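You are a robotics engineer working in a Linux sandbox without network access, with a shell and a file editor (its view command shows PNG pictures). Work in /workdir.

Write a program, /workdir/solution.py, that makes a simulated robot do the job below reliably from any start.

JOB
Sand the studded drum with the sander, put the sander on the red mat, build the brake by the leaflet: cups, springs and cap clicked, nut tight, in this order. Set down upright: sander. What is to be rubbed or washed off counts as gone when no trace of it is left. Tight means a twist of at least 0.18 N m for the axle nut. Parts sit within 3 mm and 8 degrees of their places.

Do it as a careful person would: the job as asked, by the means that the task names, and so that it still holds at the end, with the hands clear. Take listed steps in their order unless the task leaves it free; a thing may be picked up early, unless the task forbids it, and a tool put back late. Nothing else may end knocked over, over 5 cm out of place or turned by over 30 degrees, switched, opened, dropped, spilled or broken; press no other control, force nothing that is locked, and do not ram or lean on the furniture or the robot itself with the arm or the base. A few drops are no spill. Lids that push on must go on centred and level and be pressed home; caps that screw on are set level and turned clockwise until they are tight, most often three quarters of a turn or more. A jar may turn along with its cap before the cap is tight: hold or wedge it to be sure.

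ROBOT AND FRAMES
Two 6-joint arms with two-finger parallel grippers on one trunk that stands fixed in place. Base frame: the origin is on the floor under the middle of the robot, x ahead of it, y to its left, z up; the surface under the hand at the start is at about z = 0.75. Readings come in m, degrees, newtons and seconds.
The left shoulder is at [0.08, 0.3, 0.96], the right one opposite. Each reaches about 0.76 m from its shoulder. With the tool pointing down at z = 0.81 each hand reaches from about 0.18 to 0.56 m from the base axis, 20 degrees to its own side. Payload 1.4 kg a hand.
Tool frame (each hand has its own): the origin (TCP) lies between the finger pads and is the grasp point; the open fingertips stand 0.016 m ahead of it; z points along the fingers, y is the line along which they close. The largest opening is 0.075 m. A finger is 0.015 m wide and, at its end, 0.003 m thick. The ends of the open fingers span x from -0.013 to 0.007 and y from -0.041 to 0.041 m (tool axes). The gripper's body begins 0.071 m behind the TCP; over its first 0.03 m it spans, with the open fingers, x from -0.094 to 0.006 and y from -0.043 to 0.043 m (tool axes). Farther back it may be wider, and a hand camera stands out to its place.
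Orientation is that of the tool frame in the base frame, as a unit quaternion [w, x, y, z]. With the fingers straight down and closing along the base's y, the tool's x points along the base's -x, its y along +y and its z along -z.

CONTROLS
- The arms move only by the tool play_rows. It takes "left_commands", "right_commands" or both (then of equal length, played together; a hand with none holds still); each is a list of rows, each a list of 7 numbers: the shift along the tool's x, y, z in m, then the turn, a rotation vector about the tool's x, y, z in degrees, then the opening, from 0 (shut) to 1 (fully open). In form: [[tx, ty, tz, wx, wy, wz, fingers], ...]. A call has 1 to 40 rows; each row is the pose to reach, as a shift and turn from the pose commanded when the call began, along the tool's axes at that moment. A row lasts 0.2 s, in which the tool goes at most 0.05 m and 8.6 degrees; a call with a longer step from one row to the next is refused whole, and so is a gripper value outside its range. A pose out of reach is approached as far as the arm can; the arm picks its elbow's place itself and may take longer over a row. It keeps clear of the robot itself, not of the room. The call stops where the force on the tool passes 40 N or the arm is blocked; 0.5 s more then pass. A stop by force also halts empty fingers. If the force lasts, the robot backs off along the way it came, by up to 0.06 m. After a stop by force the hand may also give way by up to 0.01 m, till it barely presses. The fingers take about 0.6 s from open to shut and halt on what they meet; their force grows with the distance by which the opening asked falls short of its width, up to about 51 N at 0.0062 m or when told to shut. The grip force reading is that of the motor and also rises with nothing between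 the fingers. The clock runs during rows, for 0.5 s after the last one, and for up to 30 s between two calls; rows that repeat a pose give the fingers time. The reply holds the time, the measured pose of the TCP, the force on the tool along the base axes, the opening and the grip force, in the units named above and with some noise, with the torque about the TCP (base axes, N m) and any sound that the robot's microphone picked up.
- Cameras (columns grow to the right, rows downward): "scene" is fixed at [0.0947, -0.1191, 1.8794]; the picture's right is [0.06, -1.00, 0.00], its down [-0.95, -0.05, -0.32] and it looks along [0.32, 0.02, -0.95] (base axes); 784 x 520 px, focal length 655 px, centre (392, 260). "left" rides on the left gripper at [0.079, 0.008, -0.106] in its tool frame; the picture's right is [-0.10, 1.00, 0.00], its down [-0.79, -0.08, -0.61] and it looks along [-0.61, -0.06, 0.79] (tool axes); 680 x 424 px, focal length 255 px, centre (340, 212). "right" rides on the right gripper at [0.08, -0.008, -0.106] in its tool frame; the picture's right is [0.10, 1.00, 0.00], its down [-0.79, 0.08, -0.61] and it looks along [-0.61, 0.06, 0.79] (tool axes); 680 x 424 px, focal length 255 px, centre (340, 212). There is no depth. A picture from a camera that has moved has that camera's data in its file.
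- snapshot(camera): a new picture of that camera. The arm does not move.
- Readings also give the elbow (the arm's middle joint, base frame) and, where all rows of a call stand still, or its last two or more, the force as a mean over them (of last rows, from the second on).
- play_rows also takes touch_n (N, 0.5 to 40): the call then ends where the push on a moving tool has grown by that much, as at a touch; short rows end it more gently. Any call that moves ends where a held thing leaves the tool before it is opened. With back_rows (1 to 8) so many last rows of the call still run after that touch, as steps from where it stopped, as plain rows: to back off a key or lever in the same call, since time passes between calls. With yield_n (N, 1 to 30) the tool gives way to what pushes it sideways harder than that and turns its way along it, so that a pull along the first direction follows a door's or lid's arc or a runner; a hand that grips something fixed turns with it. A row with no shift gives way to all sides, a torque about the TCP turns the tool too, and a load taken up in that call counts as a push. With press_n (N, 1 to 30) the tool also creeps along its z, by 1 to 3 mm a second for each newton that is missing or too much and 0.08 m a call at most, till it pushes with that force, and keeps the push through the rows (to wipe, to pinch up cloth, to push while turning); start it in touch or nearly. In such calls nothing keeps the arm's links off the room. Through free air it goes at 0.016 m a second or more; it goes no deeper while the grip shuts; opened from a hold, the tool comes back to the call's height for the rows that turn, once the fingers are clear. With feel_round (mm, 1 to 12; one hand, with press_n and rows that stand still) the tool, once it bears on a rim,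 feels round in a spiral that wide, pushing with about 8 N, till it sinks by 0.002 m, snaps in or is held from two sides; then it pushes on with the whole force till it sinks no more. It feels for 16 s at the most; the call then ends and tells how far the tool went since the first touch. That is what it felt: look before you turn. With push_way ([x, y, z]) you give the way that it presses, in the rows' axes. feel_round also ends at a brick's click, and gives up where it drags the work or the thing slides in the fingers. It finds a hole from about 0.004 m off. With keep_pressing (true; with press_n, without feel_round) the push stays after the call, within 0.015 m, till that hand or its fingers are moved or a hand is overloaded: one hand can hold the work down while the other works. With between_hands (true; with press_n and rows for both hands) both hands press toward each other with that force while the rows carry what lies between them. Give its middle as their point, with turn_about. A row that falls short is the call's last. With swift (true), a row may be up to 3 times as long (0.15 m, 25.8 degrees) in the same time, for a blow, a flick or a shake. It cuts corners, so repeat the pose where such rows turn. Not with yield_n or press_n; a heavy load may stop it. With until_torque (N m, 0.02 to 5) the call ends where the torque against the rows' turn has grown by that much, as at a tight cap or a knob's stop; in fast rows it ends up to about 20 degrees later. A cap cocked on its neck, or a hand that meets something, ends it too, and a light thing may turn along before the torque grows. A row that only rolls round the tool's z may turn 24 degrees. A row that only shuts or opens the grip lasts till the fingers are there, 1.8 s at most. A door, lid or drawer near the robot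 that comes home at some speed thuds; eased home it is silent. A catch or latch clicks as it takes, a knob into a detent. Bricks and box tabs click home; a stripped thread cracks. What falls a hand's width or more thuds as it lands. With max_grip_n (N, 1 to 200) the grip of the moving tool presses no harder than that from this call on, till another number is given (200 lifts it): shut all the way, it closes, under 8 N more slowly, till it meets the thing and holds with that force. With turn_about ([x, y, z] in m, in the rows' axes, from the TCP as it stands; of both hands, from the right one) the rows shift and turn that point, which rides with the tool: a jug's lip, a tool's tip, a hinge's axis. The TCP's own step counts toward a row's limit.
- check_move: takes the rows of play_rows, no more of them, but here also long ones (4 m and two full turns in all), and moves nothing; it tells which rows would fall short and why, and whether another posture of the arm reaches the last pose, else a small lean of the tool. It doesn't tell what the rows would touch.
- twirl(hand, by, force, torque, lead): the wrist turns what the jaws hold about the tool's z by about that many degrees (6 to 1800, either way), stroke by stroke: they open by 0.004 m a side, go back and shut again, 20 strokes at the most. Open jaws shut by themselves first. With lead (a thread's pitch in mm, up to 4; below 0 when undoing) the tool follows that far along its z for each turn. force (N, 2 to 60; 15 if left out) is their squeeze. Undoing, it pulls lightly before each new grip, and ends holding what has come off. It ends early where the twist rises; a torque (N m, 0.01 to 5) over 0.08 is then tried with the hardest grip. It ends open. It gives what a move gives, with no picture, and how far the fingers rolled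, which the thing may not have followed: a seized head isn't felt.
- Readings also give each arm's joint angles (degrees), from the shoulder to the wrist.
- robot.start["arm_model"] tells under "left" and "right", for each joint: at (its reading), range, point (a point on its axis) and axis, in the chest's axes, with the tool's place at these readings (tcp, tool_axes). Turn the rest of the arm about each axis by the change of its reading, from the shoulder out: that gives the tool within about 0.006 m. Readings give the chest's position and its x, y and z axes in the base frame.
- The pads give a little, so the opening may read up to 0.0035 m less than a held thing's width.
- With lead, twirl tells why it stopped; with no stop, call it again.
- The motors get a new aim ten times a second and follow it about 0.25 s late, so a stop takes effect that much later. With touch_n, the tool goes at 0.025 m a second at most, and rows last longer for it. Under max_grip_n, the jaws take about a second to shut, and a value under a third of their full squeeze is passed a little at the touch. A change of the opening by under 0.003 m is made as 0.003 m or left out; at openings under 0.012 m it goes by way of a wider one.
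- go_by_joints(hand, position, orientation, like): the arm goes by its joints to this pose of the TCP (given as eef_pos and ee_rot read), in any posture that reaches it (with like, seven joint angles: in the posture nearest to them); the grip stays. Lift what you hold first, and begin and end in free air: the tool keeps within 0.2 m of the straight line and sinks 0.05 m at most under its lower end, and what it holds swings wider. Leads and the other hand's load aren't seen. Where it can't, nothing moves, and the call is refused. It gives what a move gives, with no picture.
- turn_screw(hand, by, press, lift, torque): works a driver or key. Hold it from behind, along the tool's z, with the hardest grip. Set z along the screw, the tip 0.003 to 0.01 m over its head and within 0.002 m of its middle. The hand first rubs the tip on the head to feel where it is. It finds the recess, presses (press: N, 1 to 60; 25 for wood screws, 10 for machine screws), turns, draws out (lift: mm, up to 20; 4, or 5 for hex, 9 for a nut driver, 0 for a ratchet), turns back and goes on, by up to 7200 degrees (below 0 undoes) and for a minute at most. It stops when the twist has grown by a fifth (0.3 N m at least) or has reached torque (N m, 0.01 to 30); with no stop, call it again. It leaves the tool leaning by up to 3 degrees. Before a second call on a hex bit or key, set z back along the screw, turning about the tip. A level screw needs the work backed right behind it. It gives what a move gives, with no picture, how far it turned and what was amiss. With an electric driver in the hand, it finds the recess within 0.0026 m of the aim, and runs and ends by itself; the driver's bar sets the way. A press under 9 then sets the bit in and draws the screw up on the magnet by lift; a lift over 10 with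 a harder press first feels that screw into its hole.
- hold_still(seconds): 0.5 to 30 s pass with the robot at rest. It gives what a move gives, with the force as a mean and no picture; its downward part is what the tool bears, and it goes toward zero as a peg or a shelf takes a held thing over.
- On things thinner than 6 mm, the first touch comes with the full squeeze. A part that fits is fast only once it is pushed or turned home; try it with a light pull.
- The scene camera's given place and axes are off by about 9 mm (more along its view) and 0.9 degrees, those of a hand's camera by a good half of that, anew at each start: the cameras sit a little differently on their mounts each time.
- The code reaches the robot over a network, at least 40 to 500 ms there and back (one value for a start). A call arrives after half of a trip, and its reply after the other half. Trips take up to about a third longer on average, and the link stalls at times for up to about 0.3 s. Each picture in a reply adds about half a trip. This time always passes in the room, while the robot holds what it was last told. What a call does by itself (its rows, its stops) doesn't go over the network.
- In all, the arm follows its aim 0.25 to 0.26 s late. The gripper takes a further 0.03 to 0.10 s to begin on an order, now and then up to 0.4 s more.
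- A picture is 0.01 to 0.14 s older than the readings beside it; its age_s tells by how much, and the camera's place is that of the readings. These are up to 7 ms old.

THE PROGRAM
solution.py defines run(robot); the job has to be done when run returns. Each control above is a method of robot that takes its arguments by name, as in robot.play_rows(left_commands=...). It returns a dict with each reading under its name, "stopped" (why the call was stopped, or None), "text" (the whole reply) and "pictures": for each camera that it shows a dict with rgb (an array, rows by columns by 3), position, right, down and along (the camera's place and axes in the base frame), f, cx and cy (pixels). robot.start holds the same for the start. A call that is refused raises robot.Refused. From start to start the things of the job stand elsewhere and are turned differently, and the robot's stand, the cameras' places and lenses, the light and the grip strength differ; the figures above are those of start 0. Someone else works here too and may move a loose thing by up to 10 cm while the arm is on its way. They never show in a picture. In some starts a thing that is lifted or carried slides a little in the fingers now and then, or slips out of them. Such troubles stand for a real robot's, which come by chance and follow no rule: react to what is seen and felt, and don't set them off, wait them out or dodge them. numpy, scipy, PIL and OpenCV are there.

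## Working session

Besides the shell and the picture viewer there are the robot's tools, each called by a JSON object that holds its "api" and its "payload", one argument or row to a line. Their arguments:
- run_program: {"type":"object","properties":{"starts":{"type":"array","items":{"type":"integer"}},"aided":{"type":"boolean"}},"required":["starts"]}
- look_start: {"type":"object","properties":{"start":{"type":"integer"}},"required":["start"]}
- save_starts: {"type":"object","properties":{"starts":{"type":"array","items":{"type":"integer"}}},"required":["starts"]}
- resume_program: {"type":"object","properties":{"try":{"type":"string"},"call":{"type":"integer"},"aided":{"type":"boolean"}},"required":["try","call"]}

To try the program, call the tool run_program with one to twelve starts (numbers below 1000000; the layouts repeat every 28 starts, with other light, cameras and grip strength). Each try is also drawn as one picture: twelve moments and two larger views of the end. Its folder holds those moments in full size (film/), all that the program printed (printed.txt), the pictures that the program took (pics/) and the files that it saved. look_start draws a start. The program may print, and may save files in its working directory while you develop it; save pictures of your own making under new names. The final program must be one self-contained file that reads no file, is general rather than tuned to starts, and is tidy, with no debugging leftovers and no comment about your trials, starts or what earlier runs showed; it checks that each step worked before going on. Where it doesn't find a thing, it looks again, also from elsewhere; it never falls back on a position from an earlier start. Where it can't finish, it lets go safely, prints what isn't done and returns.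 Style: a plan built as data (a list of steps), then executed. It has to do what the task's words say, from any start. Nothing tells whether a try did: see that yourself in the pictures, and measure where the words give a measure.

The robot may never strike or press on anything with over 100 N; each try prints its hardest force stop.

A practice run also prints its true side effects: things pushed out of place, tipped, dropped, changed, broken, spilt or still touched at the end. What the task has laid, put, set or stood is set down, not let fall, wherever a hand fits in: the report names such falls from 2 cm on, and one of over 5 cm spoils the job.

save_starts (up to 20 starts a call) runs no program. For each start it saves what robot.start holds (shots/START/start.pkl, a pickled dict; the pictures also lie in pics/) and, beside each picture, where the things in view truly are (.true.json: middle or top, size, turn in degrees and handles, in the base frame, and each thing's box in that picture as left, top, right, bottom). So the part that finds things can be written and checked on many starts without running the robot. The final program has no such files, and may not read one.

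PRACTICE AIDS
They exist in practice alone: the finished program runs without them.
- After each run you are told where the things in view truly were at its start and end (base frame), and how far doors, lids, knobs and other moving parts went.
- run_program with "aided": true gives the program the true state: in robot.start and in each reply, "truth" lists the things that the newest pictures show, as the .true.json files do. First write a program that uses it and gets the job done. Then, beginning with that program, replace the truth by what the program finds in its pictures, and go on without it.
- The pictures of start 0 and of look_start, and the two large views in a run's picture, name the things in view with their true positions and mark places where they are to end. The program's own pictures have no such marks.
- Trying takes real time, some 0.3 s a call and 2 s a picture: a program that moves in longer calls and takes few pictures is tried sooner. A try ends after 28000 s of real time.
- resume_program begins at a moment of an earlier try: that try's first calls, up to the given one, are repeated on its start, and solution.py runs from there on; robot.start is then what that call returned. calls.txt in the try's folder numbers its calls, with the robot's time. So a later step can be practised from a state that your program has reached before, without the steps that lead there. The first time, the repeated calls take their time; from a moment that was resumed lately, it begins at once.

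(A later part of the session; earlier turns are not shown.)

```bash
cd /workdir; cat src/r_job.py; cat src/h_room.py
```

```text
# ---------------------------------------------------------------------------------------------
# The steps of the job. Each can be begun again after a mishap, and checks its own result.
# ---------------------------------------------------------------------------------------------


def sand_drum(cell):
    drum, rusty, tried = cell.the(DRUM), EIGHTHS, {angle: [] for angle in EIGHTHS}
    if cell.setbacks >= 2 or distance_from(nearer_hand(cell, drum), drum) > SANDING_REACH:
        empty_hands(cell)
        bring_drum_near(cell, drum)
    outward = heading(drum.pose[:3, 3] - shoulder(nearer_hand(cell, drum).side))
    hand = fetch(cell, cell.the(SANDER), shift(*drum.pose[:2, 3], 100) @ rz(outward) @ spins(4), 10).hand
    for _ in range(6):
        rusty = rusty_ones(cell, hand, drum, rusty)
        if not len(rusty):
            return
        for angle in rusty:
            with contextlib.suppress(NoWay):
                rub(cell, hand, drum, angle, tried[angle])
    raise Failed("some rust is left on the drum")


def put_sander_on_mat(cell):
    sander, mat = cell.the(SANDER), cell.the(MAT)
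    leg = fetch(cell, sander, mat.pose @ shift(z=5) @ spins(24))
    set_down(cell, leg.hand, leg.target)
    if np.linalg.norm((sander.pose - mat.pose)[:2, 3]) > 15:
        raise Failed("the sander is not on the mat")


def seated_pose(cell, seat):
    """Of a seat's poses, the one nearest to its thing."""
    return min(seat.poses, key=functools.partial(twist, inv(cell.plate.pose) @ cell.fitted[seat].pose))


def off_seat(cell, seat, pressed):
    """How far a fitted thing is from its seat, as a share of what is allowed; before it is pressed it may sit higher."""
    thing, pose = cell.fitted[seat], cell.plate.pose @ seated_pose(cell, seat)
    off = apply(thing.pose, thing.kind.middle) - apply(pose, thing.kind.middle)
    LOG("sits", off, lean(inv(pose) @ thing.pose), TT(thing))
    if seat.captive:
        return max(off[2], 0) / (4 if seat.deep else 2.9 if pressed else seat.entry + 4)
    tilt = lean(inv(pose) @ thing.pose) / (48 if thing.kind is SPRING else 8 if pressed else 15)
    return max(tilt, np.linalg.norm(off) / 2.9 if pressed else max(np.hypot(*off[:2]) / 3.5, abs(off[2]) / (seat.entry + 1)))


def check_seat(cell, hand, seat, pressed=True):
    """Makes sure that a thing is in its seat; where one picture leaves doubt, others are taken from other sides."""
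    thing = cell.fitted[seat]
    things = list(dict.fromkeys([*cell.marks, thing]))
    heights = np.arange(0, seat.entry + 1, 3) if seat.forces else ()
    if cell.look(hand, things, heights=heights) and off_seat(cell, seat, pressed) < (0.7 if pressed else 1):
        return
    thing.loosen([0, 0, 4, 0, 0, 0] if seat.captive else ASTRAY)
    sightings = 0
    for _, pose in itertools.islice(outlooks(cell, hand, apply(thing.pose, thing.kind.middle)), 3):
        with contextlib.suppress(NoWay):
            cell.travel(hand, pose)
            sightings += cell.look(hand, things, heights=heights)
    if sightings < 2 and seat.captive:
        return
    if sightings < 2 or off_seat(cell, seat, pressed) >= 1:
        del cell.fitted[seat]
        if sightings < 2:
            raise Lost(thing, "is not in its seat")
        if thing.kind is CYLINDER:
            put_aside(cell, thing)
        raise Failed(f"the {thing.kind.name} sat askew")


def insert(cell, seat, thing):
    """Brings a loose part to its seat and lets it go there; gives the hand that did it."""
    leg = fetch(cell, thing, cell.plate.pose @ seat.poses, seat.entry + seat.clear)
    hand, goal, clicks = leg.hand, inv(cell.plate.pose) @ leg.target, leg.hand.clicks
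    held = within_reach(cell, hand, leg.target, (leg.grasp.above, seat.entry + seat.clear), seat.point)
    Insertion(cell, thing, seat, inv(cell.plate.pose) @ held, leg.grasp.above).run()
    if seat.forces and hand.clicks == clicks and not (seat.clicks and leg.grasp.above):
        bear_down(hand, seat.forces[:3])
    if hand.clicks > clicks:
        cell.clicked.add(thing)
    height = (inv(cell.plate.pose @ goal) @ thing.pose)[2, 3]
    let_go(hand, seat.spare)
    cell.fitted[seat] = thing
    thing.put(goal, JUST_SEATED + [0, 0, max(height, 0), 5 * (seat.kind is SPRING), 0, 0], cell.plate)
    cell.back_off(hand, 40)
    return hand


def has_entered(cell, seat, thing):
    """Whether a thing is so far down the spindle that it needs no more than a press."""
    return height_on_spindle(cell, thing) - seat.poses[0, 2, 3] < (seat.entry - seat.bite if seat.forces else 2.5)


def press_home(cell, hand, seat):
    """Presses a thing till it clicks or, if it is not made to click, till it is seen to be home."""
    thing = cell.fitted[seat]
    for count, allowed in enumerate((0, 0.55, 0.55, 0.7, 0.9)):
        if thing in cell.clicked:
            cell.look(hand, [*cell.marks, thing])
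            return
        check_seat(cell, hand, seat, False)
        if not seat.clicks and off_seat(cell, seat, True) < allowed:
            return
        if count and seat.captive and not has_entered(cell, seat, thing):
            del cell.fitted[seat]
            break
        if count < 4:
            clicks = sum(each.clicks for each in cell.hands)
            hand = press(cell, thing, cell.plate.pose @ seated_pose(cell, seat), seat.forces)
            if not hand:
                break
            play = [0, 0, 1, 5 * (seat.kind is SPRING), 0, 0] if seat.clicks else [0, 0, 3, 2, 2, 0]
            thing.put(seated_pose(cell, seat), JUST_SEATED + play, cell.plate)
            if sum(each.clicks for each in cell.hands) > clicks:
                cell.clicked.add(thing)
    if seat.clicks:
        del cell.fitted[seat]
    raise Failed(f"the {thing.kind.name} does not go home")


def fit(cell, seat):
    hand = nearer_hand(cell, cell.plate)
    if seat not in cell.fitted:
        drum = cell.the(DRUM).pose
        thing = min((thing for thing in cell.things if thing.kind is seat.kind and thing not in cell.fitted.values()),
                    key=lambda thing: (not thing.holder, height_on_spindle(cell, thing), np.linalg.norm((thing.pose - drum)[:2, 3])))
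        if seat.captive and thing.holder not in cell.hands and has_entered(cell, seat, thing):   # it has slipped in
            thing.put(seat.poses[0], JUST_SEATED, cell.plate)
            cell.fitted[seat] = thing
        else:
            hand = insert(cell, seat, thing)
    (press_home if seat.forces else check_seat)(cell, hand, seat)


def bring_drum_near(cell, drum):
    goal = lifting_place(cell, drum)
    for thing, gap in in_the_way(cell, drum, goal[None, :2, 3]).items():
        if gap[0] < 10 and movable(cell, thing):
            put_aside(cell, thing, goal[:2, 3])
    slide_drum(cell, drum, goal)


def slide_drum_aside(cell, drum, allowed):
    spots = spots_in(cell, STANDING_AREA)
    clear = np.all([gaps > min(10, gaps.max() - 2) for gaps in in_the_way(cell, drum, spots).values()], 0)
    for spot in sorted(spots[clear], key=lambda spot: np.linalg.norm(spot - drum.pose[:2, 3])):
        goal = shift(*spot - drum.pose[:2, 3]) @ drum.pose
        with contextlib.suppress(NoWay):
            if allowed(goal):
                return slide_drum(cell, drum, goal)


def make_way(cell, thing):
    """Moves aside the loose neighbour that is most in the way of a hand at a thing, if there is one."""
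    loose = [other for other in cell.things if other is not thing and not other.holder and movable(cell, other)]
    hold = best_hold(cell, thing, thing.kind.grasps, thing.kind.spare, without=loose)
    if not (hold and loose):
        return
    hand, grasp, source = hold

    def crowding(kind, pose):
        return Room(hand, apply(pose, kind.points[::3])).crowding(source @ grasp.pose, grasp.width + thing.kind.spare)

    shunning = crowding(thing.kind, shift(z=-500))
    neighbour = max(loose, key=lambda other: (crowding(other.kind, other.pose), other.kind is DRUM))
    if crowding(neighbour.kind, neighbour.pose) < shunning + 1:
        return
    if neighbour.kind is DRUM:
        return slide_drum_aside(cell, neighbour, lambda goal: crowding(DRUM, goal) <= shunning)
    put_aside(cell, neighbour)


def fit_drum(cell, seat):
    drum = cell.the(DRUM)
    for _ in range(4):
        plan = carry_plan(cell, drum, drum.pose @ DRUM.turns, np.zeros(4))
        if plan:
            break
        bring_drum_near(cell, drum)
    else:
        raise Failed("the drum cannot be brought within reach of both hands")
    place, grasps, goal = plan
    goal = inv(cell.plate.pose) @ goal
    try:
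        yoke = take_drum(cell, drum, place, grasps)
        yoke.bear((5, 9, 11))
        yoke.settle(shift(z=25) @ yoke.place, (8, 6, 2), 10)
        Lowering(cell, drum, seat, goal).run()
        yoke.bear((7, 3, 0))
    except Failed:
        leave_drum(cell, drum, shift(*drum.pose[:2, 3]) @ rz(heading(drum.pose[:3, 0])), None, JUST_FOUND)
        raise
    turned = rz(heading((inv(cell.plate.pose @ goal) @ drum.pose)[:3, 0]))
    leave_drum(cell, drum, goal @ turned, cell.plate, [0.5, 0.5, 1.5, 0.3, 0.3, 3])
    cell.fitted[seat] = drum
    cell.look(cell.hands[0], [drum])
    check_seat(cell, cell.hands[1], seat)


def tighten_nut(cell, seat):
    if seat not in cell.fitted and height_on_spindle(cell, cell.the(NUT)) > NUT_START + 1.5:
        fit(cell, seat)
    try:
        tighten(cell, cell.the(NUT))
    except Lost:
        cell.fitted.pop(seat, None)
        raise


# ---------------------------------------------------------------------------------------------
# The plan, and its execution.
# ---------------------------------------------------------------------------------------------

ANY_WAY, ACROSS = spins(24), rz([90, -90])
CLICK = {"forces": (14, 20, 25, 30), "clicks": True}
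THREAD_START = Seat(NUT, shift(z=NUT_START) @ ANY_WAY, 5.4, bite=7, spare=8)


@dataclass
class Step:
    words: str
    action: object
    seat: Seat = None

    def do(self, cell):
        self.action(cell, *[self.seat] if self.seat else [])


PLAN = [
    Step("find the things", survey),
    Step("sand the drum", sand_drum),
    Step("put the sander on the red mat", put_sander_on_mat),
    Step("set the wheel cylinder in its pocket", fit, Seat(CYLINDER, shift(POCKET, 0, DECK) @ ACROSS, 4.2, doubt=3.0)),
    *(Step(f"lay the {kind.name} on its pins", fit, Seat(kind, shift(z=SHOE_WEB)[None], 11, point=(0, side * HOLD_DOWN[1], 0)))
      for kind, side in ((RIGHT_SHOE, -1), (LEFT_SHOE, 1))),
    *(Step(f"click the {name} cup on", fit,
           Seat(CUP, shift(0, side * HOLD_DOWN[1], SHOE_WEB + 2.1) @ ANY_WAY, 7.8, slack=4, brink=3, **CLICK))
      for name, side in (("right", -1), ("left", 1))),
    *(Step(f"click the {name} spring in", fit,
           Seat(SPRING, shift(side * SPRING_HOLE[0], 0, SHOE_WEB + 7.3) @ ACROSS, 7.5, point=(0, 0, -13), slack=4, **CLICK))
      for name, side in (("far", 1), ("near", -1))),
    Step("slide the inner bearing down the spindle", fit,
         Seat(BEARING, shift(z=COLLAR_TOP) @ ANY_WAY, SHOULDER_TOP - COLLAR_TOP, 32, captive=True)),
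    Step("slide the spacer down the spindle", fit,
         Seat(SPACER, shift(z=COLLAR_TOP + 12) @ ANY_WAY, SHOULDER_TOP - COLLAR_TOP - 12, 32, captive=True)),
    Step("lower the drum over the shoes", fit_drum, Seat(DRUM, shift(z=DRUM_FOOT) @ ANY_WAY, 44, 85, (0, 0, 40), captive=True)),
    Step("press the outer bearing into the hub", fit,
         Seat(BEARING, shift(z=127) @ ANY_WAY, 11.5, 32, bite=1.7, forces=(10, 18, 25, 29, 29), spare=8, captive=True)),
    Step("lay the washer on", fit, Seat(WASHER, shift(z=139) @ ANY_WAY, 17.4, 15, spare=8, captive=True)),
    Step("set the nut on the spindle", fit, THREAD_START),
    Step("tighten the nut", tighten_nut, THREAD_START),
    Step("click the cap on", fit, Seat(CAP, shift(z=133) @ ANY_WAY, 6, 35, spare=8, **CLICK)),
]
ATTEMPTS = 14
MISHAPS = (Failed, ArithmeticError, LookupError, ValueError)   # also pictures or readings that cannot be reckoned with


def free_hands(cell):
    for hand in cell.hands:
        if not hand.parked:
            hand.weight *= bool(hand.held)
            hand.relax()
            if not hand.held and hand.jaws == 0:
                hand.play([hand.aim], hand.opening + 10)
            cell.back_off(hand, 40 * (cell.room(hand).free(hand.pose[None], hand.opening)[0] < WAY_MARGIN))


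def empty_hands(cell):
    for hand in cell.hands:
        if hand.held:
            put_aside(cell, hand.held)


def recover(cell, failure):
    """Frees the hands, finds what was lost, sets down what is held, sets up what has tipped over and clears the way."""
    free_hands(cell)
    for thing in list(cell.lost):
        find_again(cell, thing)
        cell.lost.remove(thing)
    if not isinstance(failure, Lost):
        empty_hands(cell)
    for thing in cell.things:
        if thing.kind in TIPPED:
            empty_hands(cell)
            stand_up(cell, thing)
    if isinstance(failure, OutOfReach):
        make_way(cell, failure.thing)


def carry_out(cell, step):
    """Does a step, beginning it again after a mishap; raises the last one if it cannot be done."""
    failure = None
    for cell.setbacks in range(ATTEMPTS):
        try:
            if failure:
                recover(cell, failure)
            return step.do(cell)
        except MISHAPS as error:
            failure = error
            print(f"{step.words}: {failure}")
            LOG("FAILED", step.words, failure, WHERE())
            if isinstance(failure, Hopeless):
                break
            if isinstance(failure, Lost):
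                cell.lost.add(failure.thing)
    raise failure


def run(robot):
    cell = Cell(robot)
    for number, step in enumerate(PLAN):
        try:
            carry_out(cell, step)
        except MISHAPS:
            with contextlib.suppress(*MISHAPS):
                free_hands(cell)
                empty_hands(cell)
            print("Not done:", "; ".join(step.words for step in PLAN[number:]))
            break
    else:
        print("The job is done.")
    with contextlib.suppress(*MISHAPS):
        cell.park_all()
# ---------------------------------------------------------------------------------------------
# Room: what stands in the arms' way, and ways round it.
# ---------------------------------------------------------------------------------------------


def cloud(faces, spacing=3.0):
    """Points all over some triangles."""
    counts = np.ceil(np.linalg.norm(faces - np.roll(faces, 1, 1), axis=2).max(1) / spacing + 1e-6).astype(int)
    points = []
    for n in np.unique(counts):
        shares = np.array([(i, j, n - i - j) for i in range(n + 1) for j in range(n + 1 - i)]) / n
        points.append((shares @ faces[counts == n]).reshape(-1, 3))
    points = np.concatenate(points)
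    return points[np.unique(np.round(points / spacing * 1.2).astype(int), axis=0, return_index=True)[1]]


FINGER_CLOUDS = {s: np.r_[cloud(shape.faces[shape.faces[..., 2].min(1) > -4], 2.2), cloud(shape.faces, 7)]
                 for s, shape in FINGERS.items()}
FINGER_CORNERS = np.unique(FINGERS[1].faces.reshape(-1, 3), axis=0)
HAND_BALLS = np.array([(x, y, -86, 15) for x in np.linspace(-81, -7, 6) for y in np.linspace(-30, 30, 5)]
                      + [(x, y, -62, 9) for x in np.linspace(-72, -3, 6) for y in (-25, 25)]
                      + [(-44, y, z, 38) for y, z in ((-12, -115), (12, -115), (0, -140), (0, -166))]
                      + [(x, 0, -114, 14) for x in (10, 30, 50)] + [(84, y, -112, 24) for y in (-8, 8)], float)
HEELS = np.array([(-94.0, y, -71) for y in (-43, 43)])   # the corners of the gripper's body
ALL_ROUND = unit(cloud(prism(box(-1, 1, -1, 1), -1, 1, GREY).faces, 0.6))
ARM_RADIUS, WAY_MARGIN = 42.0, 18.0
PLATFORM = np.array([168.0, 132.0])   # x of the front edge and z of the top of the robot's own stand


def finger_points(opening):
    return np.concatenate([points + [0, s * opening / 2, 0] for s, points in FINGER_CLOUDS.items()])


def finger_height(poses, opening):
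    """How high the fingers' lowest point is over the bench."""
    up = poses[..., 2, :3].copy()
    up[..., 1] = -np.abs(up[..., 1])
    return (up @ FINGER_CORNERS.T).min(-1) + up[..., 1] * opening / 2 + poses[..., 2, 3]


def way_back(pose):
    """The way back from a pose of the tool: as upright as the jaws allow."""
    closing = pose[..., :3, 1]
    return unit(UP - closing * closing[..., 2:])


def backed(pose, distance):
    moved = pose.copy()
    moved[..., :3, 3] += way_back(pose) * distance
    return moved


def strain(joints):
    """The cost of a posture: near the arm's full stretch, near a joint's end, or far twisted."""
    room = np.minimum(joints - JOINT_RANGE[0], JOINT_RANGE[1] - joints)
    ends = (np.clip(1 - room / [20, 20, 35, 20, 20, 15], 0, 1) ** 2).sum(-1) * 3
    ends += np.clip((TREMBLING + 2 - joints[..., 2]) / 3, 0, 2)
    return np.nan_to_num(ends + np.abs(joints[..., 4] - 90) / 90 + np.abs(joints[..., 5]) / 150, nan=np.inf, posinf=np.inf)


class Room:
    """The obstacles for one hand, as points; load: points of what it holds, in the tool's frame."""

    def __init__(self, hand, points, load=np.zeros((0, 3))):
        self.side, self.load, self.shunned = hand.side, load, hand.shunned
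        self.unfoot, self.error = inv(hand.foot(hand.belief.mean)), hand.error(hand.belief.mean)
        self.tree = cKDTree(points, balanced_tree=False, compact_nodes=True)

    def gap(self, points, radii=0.0, far=20.0):
        bound = far + np.max(radii)
        distances = self.tree.query(points, eps=0.05, distance_upper_bound=bound)[0]
        return (distances.clip(0, bound) - radii).min(-1, initial=far)

    def joints(self, poses):
        """The joint angles for poses; NaN where the arm cannot take them or the hand meets the robot or the bench."""
        joints = inverse(self.side, self.unfoot @ poses)
        both = np.stack([joints, joints - self.error])
        fits = np.asarray(((both > JOINT_RANGE[0] + 2) & (both < JOINT_RANGE[1] - 2)).all((0, -1)))
        centres, radii = apply(poses[fits], HAND_BALLS[:, :3]), HAND_BALLS[:, 3]
        stand = np.linalg.norm(np.maximum(centres[..., ::2] - PLATFORM, 0), axis=-1)
        foot = np.linalg.norm(np.maximum(centres - shoulder(self.side), [-np.inf, -np.inf, 0]), axis=-1) - 108
        fits[fits] = (np.minimum.reduce([stand, foot, centres[..., 2] + 8]) - radii).min(-1) > 3
        fits[fits] = apply(poses[fits], HEELS)[..., 2].min(-1) > 4
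        return np.where(fits[..., None], joints, np.nan)

    def arm_gap(self, poses, joints):
        elbow, wrist, swing = (link[..., :3, 3] for link in link_poses(self.side, joints)[2:5])
        centres = np.concatenate([np.linspace(elbow, wrist, 8), np.linspace(wrist, swing, 3)[1:]])
        return np.minimum(self.gap(np.moveaxis(centres, 0, -2), ARM_RADIUS),
                          self.gap(apply(poses, HAND_BALLS[:, :3]), HAND_BALLS[:, 3]))

    def free(self, poses, opening):
        """The least free space round the arm, the fingers and the load, for each of some poses."""
        joints = self.joints(poses)
        points = apply(poses, np.r_[finger_points(opening)[::3], self.load])
        gaps = np.minimum.reduce([self.arm_gap(poses, np.nan_to_num(joints)), self.gap(points), points[..., 2].min(-1)])
        return np.where(np.isnan(joints).any(-1), -100.0, gaps)

    def bounds(self, poses, opening, rise=0.0):
        """What speaks against the tool's being at poses, and some way above them, as far as the arm and the bench go."""
        height = finger_height(poses, opening)
        costs, open_ones = np.full(height.shape, np.inf), (height > -0.6) & (poses[..., 2, 2] < -0.1)
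        costs[open_ones] = strain(self.joints(poses[open_ones])) + np.clip(1 - height[open_ones] / 1.5, 0, None) / 2
        open_ones = costs < np.inf
        costs[open_ones] += np.where(np.isnan(self.joints(backed(poses[open_ones], 25))).any(-1), np.inf, 0)
        if rise:
            costs[open_ones] = np.maximum(costs[open_ones], strain(self.joints(shift(z=rise) @ poses[open_ones])))
        return costs

    def crowding(self, pose, opening):
        """What speaks against a pose, and the way to it, for the things around."""
        arm = self.arm_gap(pose, self.joints(pose))
        if arm < 3:
            return np.inf
        fingers = self.gap(apply(np.stack([backed(pose, back) for back in range(0, 41, 10)]), finger_points(opening)), far=6).min()
        likeness = sum(np.exp(-np.square(pose_step(inv(other) @ pose) / [30, 30, 30, 15, 15, 15]).sum()) for other in self.shunned)
        return np.inf if fingers < 1.4 else 2 * max(1 - arm / 15, 0) + 2 * max(1 - fingers / 5, 0) + 2 * likeness

    def raised(self, pose, height, opening=None):
        """The pose at no less than a height, moved aside as far as the arm and, given an opening, the room need."""
        asides = np.r_[[[0, 0]], *(ring(radius, 8) for radius in (15, 35, 60, 100, 140))]
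        outward = rz(heading(pose[:3, 3] - shoulder(self.side)))
        poses = np.repeat(pose[None], len(asides), 0)
        poses[:, :3, 3] += apply(outward, np.c_[asides, np.full(len(asides), max(height - pose[2, 3], 0))])
        joints = self.joints(poses)
        costs = np.linalg.norm(asides, axis=1) + np.where(np.isnan(joints).any(1), np.inf, 0)
        near = np.argsort(costs, kind="stable")[:17]
        if opening is not None and costs[near[0]] < np.inf:
            costs[near] += 6 * np.fmax(TREMBLING + 5 - joints[near, 2], 0) - 4 * self.free(poses[near], opening)
        return poses[near[costs[near].argmin()]] if costs[near[0]] < np.inf else pose

    def clear_of(self, pose, distance):
        """The pose drawn back from a grasp by a distance, or by as much of it as the arm can."""
        poses = np.array([backed(pose, share * distance) for share in (1, 0.85, 0.7, 0.5, 0.3, 0)])
        return poses[np.isnan(self.joints(poses)).any(1).argmin()]

    def steady(self, pose, opening):
        """The pose drawn towards the shoulder till the arm is out of its last stretch, where it trembles."""
        inward = unit((shoulder(self.side) - pose[:3, 3]) * [1, 1, 0])
        poses = np.array([shift(*distance * inward) @ pose for distance in range(0, 31, 3)])
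        fits = self.joints(poses)[:, 2] > TREMBLING + 5
        return pose if fits[0] else poses[(fits & (self.free(poses, opening) > 3)).argmax()]

    def stretch(self, first, second):
        """Poses between two, evenly spread in the joints."""
        ends = inverse(self.side, self.unfoot @ np.stack([first, second]))
        if np.isnan(ends).any():
            return second[None]
        count = int(max(row_count(first, second, 20), np.abs(ends[1] - ends[0]).max() / 5)) + 1
        return inv(self.unfoot) @ forward(self.side, np.linspace(*ends, count + 1)[1:])

    def way(self, start, goal, opening):
        """Poses that lead to a goal, as low as the room allows; None if there is no way."""
        ends = np.stack([start, goal])
        spaces = self.free(ends, opening)
        if spaces[1] < -5:
            return None
        best, least = None, -15.0
        for height in [None, *np.arange(ends[:, 2, 3].min() + 25, 380, 25)]:
            stops = [start, goal] if height is None else [start, *(self.raised(end, height, opening) for end in ends), goal]
            poses = np.concatenate([self.stretch(*pair) for pair in itertools.pairwise(stops)])
            distances = np.linalg.norm(poses[:, None, :3, 3] - ends[:, :3, 3], axis=2)
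            needed = np.where(spaces > -100, spaces - 3 + 0.25 * distances, np.where(distances < 30, -100, WAY_MARGIN))
            gaps = self.free(poses, opening)
            spare = (gaps - needed.min(1).clip(None, WAY_MARGIN)).min()
            if spare >= 0:
                return poses
            if spare > least + 1 and gaps.min() > min(spaces.min() - 2, 3):
                best, least = poses, spare
        LOG("NARROW", least, spaces)
        return best
```

```bash
cd /workdir; cat src/l_moves.py
```

```text
# ---------------------------------------------------------------------------------------------
# Taking, setting down, fitting and pressing.
# ---------------------------------------------------------------------------------------------

GRIP_POINT = np.array([0.0, 0.0, 11.0])
SURELY_THREADED = 2.5   # a cup that is seen less high over its seat has its pin inside it
RESTING, JUST_SEATED, ASTRAY = np.array([[2, 2, 0.3, 0.1, 0.1, 3], [1, 1, 1.5, 1.5, 1.5, 1.5], [5, 5, 4, 7, 7, 7]])   # doubts


def distance_from(hand, thing):
    return np.hypot(*(thing.pose[:3, 3] - shoulder(hand.side))[:2])


def close_on(cell, thing, hand, grasp, source):
    """Brings the jaws round a thing, which counts as lying at a pose, and shuts them; gives how far off they are."""
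    thing.base = thing.base @ inv(thing.pose) @ source
    jaws = min(grasp.width + thing.kind.spare, FULL_OPENING) if grasp.width else 0

    def at(back):
        return shift(z=back) @ thing.pose @ grasp.pose if grasp.bears else backed(thing.pose @ grasp.pose, back)

    def look(reach, least):
        if not cell.look(hand, [thing], reach, least=least):
            raise Lost(thing)
        if thing.kind is SPRING and twist(thing.pose, source) > 22:
            raise Failed("the spring has rolled over")

    room, wide = cell.room(hand), min(jaws + 20, FULL_OPENING)
    cell.travel(hand, room.steady(at(50), wide) if grasp.bears
                else room.clear_of(room.steady(at(50), wide) @ inv(at(50)) @ at(0), 50), wide)
    look(24, max(0.42 - 0.03 * cell.setbacks, 0.3))   # glare and mirrored wood may swallow many of its edges
    hand.go(room.steady(at(24), jaws), 12, jaws)
    look(8, 0.3)
    hand.settle(at(22), GRIP_POINT, (2.0, 4), 3)
    hand.go(at(0), 6)
    if hand.settle(at(0), GRIP_POINT, (4, 3) if grasp.bears else (1.8, 1.2)) > 5:
        hand.shunned.append(at(0))
        raise Failed(f"something is in the way at the {thing.kind.name}")
    if finger_height(at(0), jaws) < (3.2 if thing.kind is SPRING else 2):
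        hand.bears, hand.push = GRIP_POINT, -3 * UP
        hand.follow([hand.joints_for(shift(z=-2) @ at(0))] * 2)
    hand.play([hand.aim], 0, **hand.squeeze(thing.kind.squeeze))
    hand.push = np.zeros(3)
    LOG("took", thing.kind.name, hand.side, "off", pose_step(inv(hand.pose) @ at(0)), "opening", hand.opening, hand.force)
    return pose_step(inv(hand.pose) @ at(0))


def grip(cell, thing, leg):
    hand, grasp = leg.hand, leg.grasp
    off = close_on(cell, thing, hand, grasp, leg.source)
    if not -5 < hand.opening - grasp.width < 3:
        hand.shunned.append(hand.pose)
        hand.play([hand.aim], grasp.width + thing.kind.spare)
        raise Lost(thing)
    hand.held, hand.grasp = thing, grasp
    pivot = shift(*GRIP_POINT) @ ry(angle_of(*(way_back(hand.pose) @ hand.pose[:3, :3])[[2, 0]]))
    rolled = shift(z=BARREL_HEIGHT) @ rx(grasp.roll) @ shift(z=-BARREL_HEIGHT)
    tilt = 1.7 if len(thing.kind.turns) >= 6 else 3.0
    thing.put(step_pose(off * [1, 0, 1, 0, 1, 0]) @ inv(grasp.pose) @ rolled, [1.5, 0.6, 1.5, tilt, tilt, 1.5], hand, pivot)


def way_to_draw(cell, thing, hand, pose, raked):
    """The clear shift that best brings a thing nearer to a hand, round an obstacle or off the bench's brink; None if there is none."""
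    def remoteness(shifts):
        places = thing.pose[:3, 3] + shifts
        return np.linalg.norm((places - shoulder(hand.side))[..., :2], axis=-1) + 4 * brink(cell, places)

    room, inward = cell.room(hand, [thing]), unit(remoteness(np.zeros(3)) - remoteness(np.diag([1, 1, 0])))
    points = np.r_[apply(thing.pose, thing.kind.points[::20]), apply(pose, finger_points(20)[::5])]
    ways = np.array([length * apply(rz(aside), inward) for aside in range(-80, 81, 20) for length in (55, 40, 25, 15)])
    if raked:   # the fingers have to go backwards, and the rest of it swings round
        points = points[np.linalg.norm(points - apply(pose, GRIP_POINT), axis=1) < 25]
        ways = ways[unit(ways) @ unit(pose[:3, 2] * [1, 1, 0]) < -0.85]

    def gains(start):
        gaps = room.gap(points + start + np.linspace(6 * unit(ways), ways, 6)[:, :, None], far=8).min(0)
        reached = ~np.isnan(room.joints(np.array([shift(*start + way) @ pose for way in ways]))).any(1)
        return np.where(reached & (gaps > 2.5), remoteness(start) - remoteness(start + ways) + 3 * gaps, -np.inf)

    totals = [gain + 0.6 * gains(way).max(initial=0) if gain > -np.inf else gain for way, gain in zip(ways, gains(np.zeros(3)))]
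    return ways[np.argmax(totals)] if max(totals, default=0) > 45 else None


def tug(cell, thing):
    """Pinches what the fingertips can reach of a far thing, and draws it nearer along the bench; returns if it cannot."""
    for _ in range(4):
        hold = best_hold(cell, thing, thing.kind.tugs, thing.kind.spare)
        if not hold:
            return
        hand, grasp, source = hold
        way = way_to_draw(cell, thing, hand, source @ grasp.pose, not grasp.width)
        hand.shunned.append(source @ grasp.pose)
        if way is None:
            continue
        close_on(cell, thing, hand, grasp, source)
        LOG("tug", way, grasp.width)
        hand.bears, hand.push = GRIP_POINT, -UP * (grasp.bears or 2 * (finger_height(hand.pose, hand.opening) < 3))
        if grasp.bears:
            hand.follow([hand.joints_for(shift(z=-4) @ hand.pose)] * 2)
        hand.go(shift(*way) @ hand.pose, 6)
        if grasp.width:
            let_go(hand, thing.kind.spare + 10)
        else:   # opened down here, raking fingers would wedge between hook and coil
            hand.relax()
            hand.go(shift(z=20) @ hand.pose, 7)
        thing.put(shift(*way) @ thing.pose, RESTING)
        raise Lost(thing, "was out of reach and has been drawn nearer")


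def height_on_spindle(cell, thing):
    """How high up the spindle a thing is; infinite if it is elsewhere."""
    place = apply(inv(cell.plate.pose), thing.pose[:3, 3])
    return place[2] if np.hypot(*place[:2]) < 12 else np.inf


def threaded(cell, thing):
    return height_on_spindle(cell, thing) < SHOULDER_TOP - 4


def take(cell, thing, leg):
    hand = leg.hand
    grip(cell, thing, leg)
    hand.weight, hand.bears = thing.kind.weight, apply(thing.base, thing.kind.middle)
    if not threaded(cell, thing):
        hand.go(cell.room(hand).raised(hand.pose, hand.pose[2, 3] + 35), 12)
    cell.look(hand, [thing])


def let_go(hand, spare):
    hand.weight, hand.held = 0.0, None
    hand.relax()
    hand.play([hand.aim], hand.opening + spare)


def tool_for(hand, pose):
    """The pose of the tool at which what it holds is at a pose."""
    return pose @ inv(hand.held.pose) @ hand.pose


def within_reach(cell, hand, pose, heights, point=(0, 0, 0)):
    """A pose for a held thing, turned about a point of it as far as its slant in the hand and the arm's reach ask."""
    room, slant = cell.room(hand), pose_step(hand.grasp.pose @ inv(hand.pose) @ hand.held.pose)[3:]
    for share in (0, 0.25, 0.5, 0.75, 1):
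        turned = pose @ shift(*point) @ turn(share * slant) @ inv(shift(*point))
        if not np.isnan(room.joints(np.array([tool_for(hand, shift(z=height) @ turned) for height in heights]))).any():
            if share: LOG("slant", share, slant)
            return turned
    return pose


def set_down(cell, hand, pose):
    thing = hand.held
    for floor in (other for other in cell.things if other.kind in (MAT, BEARING) and not other.holder):
        if np.linalg.norm((floor.pose - pose)[:2, 3]) < 15:
            place = inv(floor.pose) @ pose
            cell.travel(hand, cell.room(hand).raised(tool_for(hand, shift(z=25) @ pose), tool_for(hand, shift(z=55) @ pose)[2, 3]))
            if not cell.look(hand, [floor], 24):
                raise Lost(floor)
            pose = shift(*(floor.pose @ place - pose)[:2, 3]) @ pose
    held = within_reach(cell, hand, pose, (0, 25))
    cell.travel(hand, tool_for(hand, shift(z=25) @ held))
    cell.look(hand, [thing])
    hand.go(tool_for(hand, shift(z=5) @ held), 8)
    hand.settle(tool_for(hand, shift(z=4) @ held), GRIP_POINT, (2, 2), 3)
    hand.push = -1.5 * UP
    hand.go(tool_for(hand, shift(z=-1) @ held), 3)
    miss = (thing.pose - pose)[:3, 3]
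    LOG("down", miss, hand.force)
    let_go(hand, thing.kind.spare)
    thing.put(shift(*miss[:2]) @ pose, RESTING + (thing.kind is SPRING) * np.array([0, 0, 0.5, 3, 3, 0]))
    cell.back_off(hand, 35)
    if not cell.look(hand, [thing], 16):
        raise Lost(thing)


def unload(cell, hand):
    """Lays down a thing that hangs so badly in the hand that it cannot be set down as it should stand."""
    thing, room = hand.held, cell.room(hand)
    middle = apply(inv(hand.pose) @ thing.pose, thing.kind.middle)
    poses, costs = [], []
    for (place, cost), yaw, pitch, roll in itertools.product(open_places(cell, thing), (-30, 0, 30), PITCHES, range(-90, 91, 45)):
        pose = tool_pose([0, 0, 0], heading(place - shoulder(hand.side)) + yaw, pitch, roll)
        lowest = apply(pose, np.r_[room.load, finger_points(hand.opening + thing.kind.spare)])[:, 2].min()
        poses.append(shift(*(place - apply(pose, middle))[:2], -lowest) @ pose)
        costs.append(cost + apply(poses[-1], middle)[2] / 3)
    poses = np.array(poses)
    costs = costs + strain(room.joints(poses)) + np.where(room.free(shift(z=8) @ poses, hand.opening) > 5, 0, np.inf)
    if costs.min() == np.inf:
        raise Failed(f"there is no room for the {thing.kind.name}")
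    cell.travel(hand, shift(z=30) @ poses[costs.argmin()])
    hand.go(poses[costs.argmin()], 4)
    let_go(hand, thing.kind.spare)
    thing.put(thing.pose, ASTRAY)
    raise Lost(thing, "hung badly in the hand and has been laid down")


def fetch(cell, thing, goals, rise=0.0):
    """Takes a thing so that it can be brought to one of some poses; gives that last leg."""
    if not thing.holder and min(distance_from(hand, thing) for hand in cell.hands) > thing.kind.reach:
        tug(cell, thing)
    for count in range(10):
        leg = route(cell, thing, goals, rise, max(4.5 - 0.7 * count, 0.5))
        if not leg and thing.holder in cell.hands:
            unload(cell, thing.holder)
        elif not leg:
            tug(cell, thing)
            raise OutOfReach(thing, "is out of reach")
        elif leg.hand.held is not thing:
            take(cell, thing, leg)
        elif leg.final:
            return leg
        else:
            set_down(cell, leg.hand, leg.target)
    raise Failed(f"no good hold on the {thing.kind.name}")


def put_aside(cell, thing, goal=None):
    """Sets a thing down on an open part of the bench, if it can be, off the drum's way to a goal."""
    drum, goal = cell.the(DRUM), apply(cell.plate.pose, [*LIFTING_AREA.mean(0), 0])[:2] if goal is None else goal
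    spots = (bench_spots(cell, thing, lambda spot: drum.holder or path_gaps(drum, goal[None], spot[None, :2])[0] > 55)
             or bench_spots(cell, thing))
    spots = [spot for spot, _ in spots]
    if not spots:
        raise Failed(f"there is no room for the {thing.kind.name}")
    leg = fetch(cell, thing, (np.array(spots)[:, None] @ thing.kind.turns[::len(thing.kind.turns) // 12 + 1]).reshape(-1, 4, 4))
    set_down(cell, leg.hand, leg.target)


def stand_up(cell, thing):
    """Turns a thing that has tipped over most of the way back, and lets it settle on the bench."""
    spots, leaning = [spot for spot, _ in bench_spots(cell, thing)], rx(-70)
    if thing.kind is UPTURNED_CAP:   # it would roll back from its side, so its top is propped on an end of the rack
        spots, leaning = cell.the(RACK).pose @ spins(2) @ shift(33, 0, 10.7) @ rz([[-70], [-90], [-110]]), rx(-80)
    leg = fetch(cell, thing, np.reshape(spots, (-1, 4, 4)) @ shift(z=-apply(leaning, thing.kind.points)[:, 2].min()) @ leaning)
    set_down(cell, leg.hand, leg.target)
    raise Lost(thing, "had tipped over and has been set up again")


@dataclass(eq=False)
class Seat:
    """Where a part belongs, in the plate's frame."""
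    kind: Kind
    poses: np.ndarray
    entry: float          # how far above that it meets its mate
    clear: float = 20.0   # from how much higher it has to come straight down
    point: tuple = (0, 0, 0)   # the point of it that is steered
    bite: float = 3.8     # how far past its mate's edge it is surely in
    slack: float = 2.3    # how far above it may stop
    forces: tuple = ()    # with which it is pressed home
    clicks: bool = False
    spare: float = 5.0    # how far the jaws open to let it go
    captive: bool = False   # on the spindle, where it can only be too high
    doubt: float = 2.0    # about its place in the hand, along the line of sight
    brink: float = np.inf   # farther than this towards the spindle, it might go down beside its mate and fall

    @property
    def deep(self):
        return self.entry > 30


class Insertion:
    """Lowers a held thing to a depth above a pose on the plate."""

    taps, capture = 24, 1.1   # the most taps, and from how far off one of them goes in

    def __init__(self, cell, thing, seat, goal, depth=0.0):
        self.cell, self.thing, self.hand, self.seat, self.goal, self.depth = cell, thing, thing.holder, seat, goal, depth
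        self.point, self.shallow = apply(goal, seat.point), seat.entry < depth + 6
        self.probe, self.misses, self.pin_level = apply(thing.base, seat.point), [], np.inf

    def at(self, height, aside=(0, 0), tilt=(0, 0)):
        moved = shift(*self.point + [*aside, height]) @ turn([*tilt, 0]) @ shift(*-self.point)
        return tool_for(self.hand, self.cell.plate.pose @ moved @ self.goal)

    @property
    def off(self):
        return apply(inv(self.cell.plate.pose) @ self.thing.pose, self.seat.point) - self.point

    @property
    def level(self):
        """Its height by the arm's readings alone."""
        return apply(forward(self.hand.side, self.hand.joints), self.probe)[2]

    @property
    def down(self):
        return self.off[2] < self.depth + self.seat.slack

    @property
    def well_in(self):
        return self.off[2] < self.seat.entry - self.seat.bite

    def look(self):
        before = self.thing.pose
        self.cell.look(self.hand, [*self.cell.marks, self.thing])
        if twist(before, self.thing.pose) > 25:
            raise Failed(f"the {self.thing.kind.name} has turned in the hand")

    def hover(self, height, aside, tolerance, tries):
        point = apply(inv(self.hand.pose) @ self.thing.pose, self.seat.point)
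        self.hand.settle(self.at(height, aside), point, tolerance, tries)

    def sink(self, aside, force=3.0, step=8.0):
        """Goes down by a short stretch; a hard push is let up again at once. Tells how far it got."""
        hand, before, aims = self.hand, self.off[2], []
        hand.bears = apply(inv(hand.pose) @ self.thing.pose, self.thing.kind.middle)
        strengths = (force, force, force, 3, 3) if force > 3 else (3,) * 4 if hand.push.any() else (0, 0, 1.5, 3, 3)
        for share, strength in zip((0.4, 0.75, 1, 1, 1), strengths):
            hand.push = -strength * UP
            aims += hand.lead([hand.joints_for(self.at(max(before - share * step, self.depth - 2 - 2 * bool(self.depth)), aside))])
        trouble = hand.play(aims, swift=force > 3)
        LOG("sink", np.array(aside), force, self.off, pose_step(inv(self.cell.plate.pose) @ self.thing.pose @ inv(self.goal))[3:], hand.force, TT(self.thing), (trouble or "")[:40])
        return before - self.off[2]

    def approach(self):
        """Comes over the entry; gives how sure its place is along the line of sight and, much surer, across it."""
        height = self.seat.entry + self.seat.clear
        self.cell.travel(self.hand, self.at(height))
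        self.look()
        self.hand.go(self.at(height - 4), 8)
        self.hover(height - 8, (0, 0), (2, 4), 3)
        sight = unit((inv(self.cell.plate.pose) @ self.hand.eye)[:2, 3] - self.point[:2])
        return np.array([sight / self.seat.doubt, [sight[1] / 1.1, -sight[0] / 1.1]])

    def rise(self, height, aside):
        self.hand.push = np.zeros(3)
        self.hand.go(self.at(height, aside), 8)

    def tap(self, aside, look):
        """Comes down till something stops it, or it is well in."""
        entry = self.seat.entry
        self.rise(entry + 5, aside)
        if look:
            self.look()
        self.hover(entry + 3.5, aside, (0.8, 2.5), 4)
        while self.sink(aside) > 2 and self.off[2] > max(entry - 4, self.depth + 2):
            pass

    def enter(self):
        """Taps about the entry, at the likeliest places first, till the thing goes in."""
        asides = np.mgrid[-6:6.1:0.5, -6:6.1:0.5].reshape(2, -1).T
        sureness, inward = self.approach(), -unit(self.point[:2] + [0.1, 0])
        chances = np.exp(-0.5 * np.square(asides @ sureness.T).sum(1)) * (asides @ inward <= self.seat.brink)
        across = np.copysign(1, sureness[1] @ inward) * unit(sureness[1])
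        if self.depth and self.seat.brink < np.inf:   # two sure misses, since one may come down on the shoe's rim instead of the pin
            for aside in (4 * across, 4.5 * unit(inward - 0.6 * across)):
                self.tap(aside, self.pin_level == np.inf)
                if self.off[2] > SURELY_THREADED:
                    self.pin_level = min(self.pin_level, self.level)
        elif self.shallow and (self.depth or self.seat.bite > self.seat.entry):   # a sure miss, to compare the others with
            self.tap(4 * across, True)
            self.went_in()
        for attempt in range(self.taps):
            aim = asides[chances.argmax()]
            self.tap(aim, attempt % 4 == 0)
            if np.linalg.norm(self.off[:2] - aim) > 12:
                break
            if self.went_in() and self.off[:2] @ inward < self.seat.brink + 0.7:
                return
            for place, weight in ((self.off[:2], 0.7), (aim, 0.25)):
                chances *= 1 - weight * np.exp(-np.square((asides - place) / self.capture).sum(1))
        raise Failed(f"the {self.thing.kind.name} does not go in")

    def went_in(self):
        """The camera's depth is rough, so a tap is also compared with those that have missed."""
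        if self.pin_level < np.inf:
            LOG("level", self.level, self.pin_level)
            return self.off[2] < SURELY_THREADED or (self.off[2] < self.seat.entry and self.level < self.pin_level - 2.5)
        if self.well_in or not (self.shallow or self.seat.deep):
            return self.well_in
        level, mouth = self.level, self.seat.entry + 1.5 * self.seat.deep
        LOG("level", level, np.array(self.misses))
        if self.misses and level < np.median(self.misses) - 1.4 and self.off[2] < mouth:
            if self.seat.deep:   # it has wedged
                self.sink(self.off[:2], 8.0)
            if self.down or self.well_in:
                return True
        if self.off[2] < mouth + 2.5:
            self.misses.append(level)
        return False

    def slide(self):
        """Follows the mate down, pushing as hard as the fit asks."""
        force, moved_at = 3.0, 3.0
        while force < 36:
            gain = self.sink(self.off[:2] * 0.6, force, 12.0)
            if gain > 1.5:
                moved_at = force
            if gain < 5:
                if self.off[2] < self.depth + 7 and gain <= 1.5 and force > moved_at:
                    self.look()
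                    if self.down:
                        return
                force += 3
        raise Failed(f"the {self.thing.kind.name} is stuck")

    def run(self):
        try:
            if not threaded(self.cell, self.thing):
                self.enter()
            if not self.down and not self.shallow:
                self.slide()
            if self.thing.kind is SPRING:   # its hooks have play in their holes
                self.hover(self.off[2], (0, 0), (1.3, 3), 3)
        except (Lost, NoWay):
            raise
        except Failed:
            self.withdraw()
            raise

    def withdraw(self):
        """Draws the thing out; one that has jammed on the spindle is left there for a fresh grip."""
        self.hand.shunned.append(self.at(self.depth))
        if self.seat.deep and self.well_in:
            place = shift(z=self.off[2]) @ self.goal
            let_go(self.hand, self.seat.spare)
            return self.thing.put(place, JUST_SEATED + [0, 0, 3, 0, 0, 0], self.cell.plate)
        self.hand.relax()
        self.hand.go(self.cell.room(self.hand).raised(self.hand.pose, self.hand.pose[2, 3] + self.seat.entry + 20 - self.off[2]), 8)


def stiff_way(side, joints, point, most=10.0):
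    """The way to push down on a point: leaning towards the line from the wrist, which would give way otherwise."""
    line = point - link_poses(side, joints)[3][:3, 3]
    slant = np.radians(min(angle_of(-line[2], np.hypot(*line[:2])), most))
    return unit(line * [1, 1, 0]) * np.sin(slant) - UP * np.cos(slant)


def bear_down(hand, forces):
    """Pushes down and lets up again, ever harder, till something clicks."""
    start, clicks = hand.pose, hand.clicks
    way = stiff_way(hand.side, hand.joints, apply(forward(hand.side, hand.joints), hand.bears))
    for force in forces:
        sunk = min(apply(hand.pose, hand.bears)[2] - apply(start, hand.bears)[2], 0)
        joints, aims = hand.joints_for(shift(z=sunk) @ start), []
        for strength in (6, 6, force, force, force, force, 3):
            hand.push = strength * way
            aims += hand.lead([joints])
        trouble = hand.play(aims, swift=True, **hand.squeeze(HARDEST_GRIP))
        LOG("bear", force, (trouble or "")[:60], hand.force, apply(hand.pose, hand.bears) - apply(start, hand.bears))
        if hand.clicks > clicks or trouble:
            break
    hand.relax()


def press(cell, thing, home, forces):
    """Presses a thing home with the fingertips of a hand, and gives that hand; None if no hand can get at it."""
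    def aim():
        """A coil is straddled from above, however it leans on its hooks."""
        return shift(*thing.pose[:3, 3]) @ rz(heading(thing.pose[:3, 0])) if thing.kind is SPRING else thing.pose

    hold = best_hold(cell, thing, thing.kind.touches, 0, aim())
    if not hold:
        return None
    hand, touch, source = hold
    turned, clicks = inv(aim()) @ source, hand.clicks

    def at(height):
        """A round thing that sits cocked is pressed on its high side."""
        place, lever = aim() @ turned, thing.kind.points[:, 0].max() / 3 * (len(thing.kind.turns) > 6)
        return shift(z=height) @ place @ shift(lever * np.clip(12 * place[2, 0], -1, 1)) @ touch.pose

    cell.travel(hand, at(20), touch.width)
    cell.look(hand, [*cell.marks, thing])
    hand.go(at(5), 8)
    cell.look(hand, [*cell.marks, thing])
    for attempt in range(3):
        if attempt:
            hand.push = np.zeros(3)
            hand.go(at(5), 4)
        hand.settle(at(4), TIP_EDGE, (0.9, 2))
        hand.bears, hand.push = TIP_EDGE, -2.5 * UP
        hand.follow([hand.joints_for(at(height)) for height in (2, 0, -1, -1)])
        LOG("on", apply(inv(thing.pose) @ hand.pose, TIP_EDGE))
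        astride = abs(apply(inv(aim()) @ hand.pose, TIP_EDGE)[1]) < 2   # pressed off its middle, a spring rolls over
        if thing.kind is not SPRING or astride or hand.clicks > clicks:
            break
    if thing.kind is SPRING and hand.clicks == clicks:   # it may lean on its hooks
        hand.settle(shift(*(home - thing.pose)[:2, 3] @ home[:2, 1] * home[:2, 1]) @ at(-1), TIP_EDGE, (1.3, 4), 3)
        LOG("centred", apply(inv(home) @ hand.pose, TIP_EDGE))
    if hand.clicks == clicks:
        bear_down(hand, forces)
    cell.back_off(hand, 35)
    return hand
```

```bash
cd /workdir; ls; ls tries 2>/dev/null | tail -15; d=$(ls -d */103_start226 2>/dev/null); echo $d; sed -n 440,480p $d/calls.txt | cut -c1-260; sed -n 815,840p $d/calls.txt | cut -c1-260; cat $d/printed.txt
```

```text
pics
runs
shots
solution.py
src
start0
tmp
runs/103_start226
440 886.9 s play_rows
441 887.7 s play_rows
442 887.8 s snapshot
443 889.1 s play_rows
444 889.2 s snapshot
445 890.1 s play_rows
446 890.9 s play_rows
447 891.7 s play_rows
448 892.5 s play_rows
449 893.2 s play_rows
450 894.0 s play_rows
451 894.8 s play_rows
452 895.6 s play_rows
453 896.4 s play_rows
454 897.2 s play_rows
455 898.0 s play_rows
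456 899.4 s play_rows
457 900.2 s go_by_joints
458 909.3 s play_rows
459 917.2 s play_rows
460 917.2 s snapshot
461 918.4 s play_rows
462 918.4 s snapshot
463 919.3 s play_rows
464 920.1 s play_rows
465 920.9 s play_rows
466 921.7 s play_rows
467 922.5 s play_rows
468 923.3 s play_rows
469 924.1 s play_rows
470 924.9 s play_rows
471 925.6 s play_rows
472 926.4 s play_rows
473 927.2 s play_rows
474 928.7 s play_rows
475 929.5 s go_by_joints
476 935.9 s play_rows
477 936.0 s snapshot
478 937.1 s play_rows
479 937.2 s snapshot
480 938.1 s play_rows
815 1346.5 s play_rows
816 1346.6 s snapshot
817 1354.3 s play_rows
818 1354.3 s snapshot
819 1355.5 s play_rows
820 1355.5 s snapshot
821 1357.1 s play_rows
822 1357.9 s play_rows
823 1358.7 s play_rows
824 1359.5 s play_rows
825 1360.2 s play_rows
826 1361.0 s play_rows
827 1361.8 s play_rows
828 1362.8 s play_rows
829 1363.8 s play_rows
830 1364.6 s play_rows
831 1365.6 s play_rows
832 1367.1 s play_rows
833 1367.9 s go_by_joints
834 1369.9 s play_rows
835 1370.0 s snapshot
836 1372.3 s play_rows
837 1372.4 s snapshot
838 1378.4 s play_rows
839 1378.5 s snapshot
840 1385.2 s play_rows
slide the inner bearing down the spindle: something is in the way at the bearing
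slide the inner bearing down the spindle: something is in the way at the bearing
lay the washer on: the washer is not where it should be
lay the washer on: the washer is out of reach
lay the washer on: the washer is out of reach
lay the washer on: the washer is out of reach
lay the washer on: the washer is out of reach
lay the washer on: the washer is out of reach
lay the washer on: the washer is out of reach
lay the washer on: the washer is out of reach
lay the washer on: the washer is out of reach
lay the washer on: the washer is out of reach
lay the washer on: the washer is out of reach
lay the washer on: the washer is out of reach
lay the washer on: the washer is out of reach
lay the washer on: the washer is out of reach
Not done: lay the washer on; set the nut on the spindle; tighten the nut; click the cap on
```

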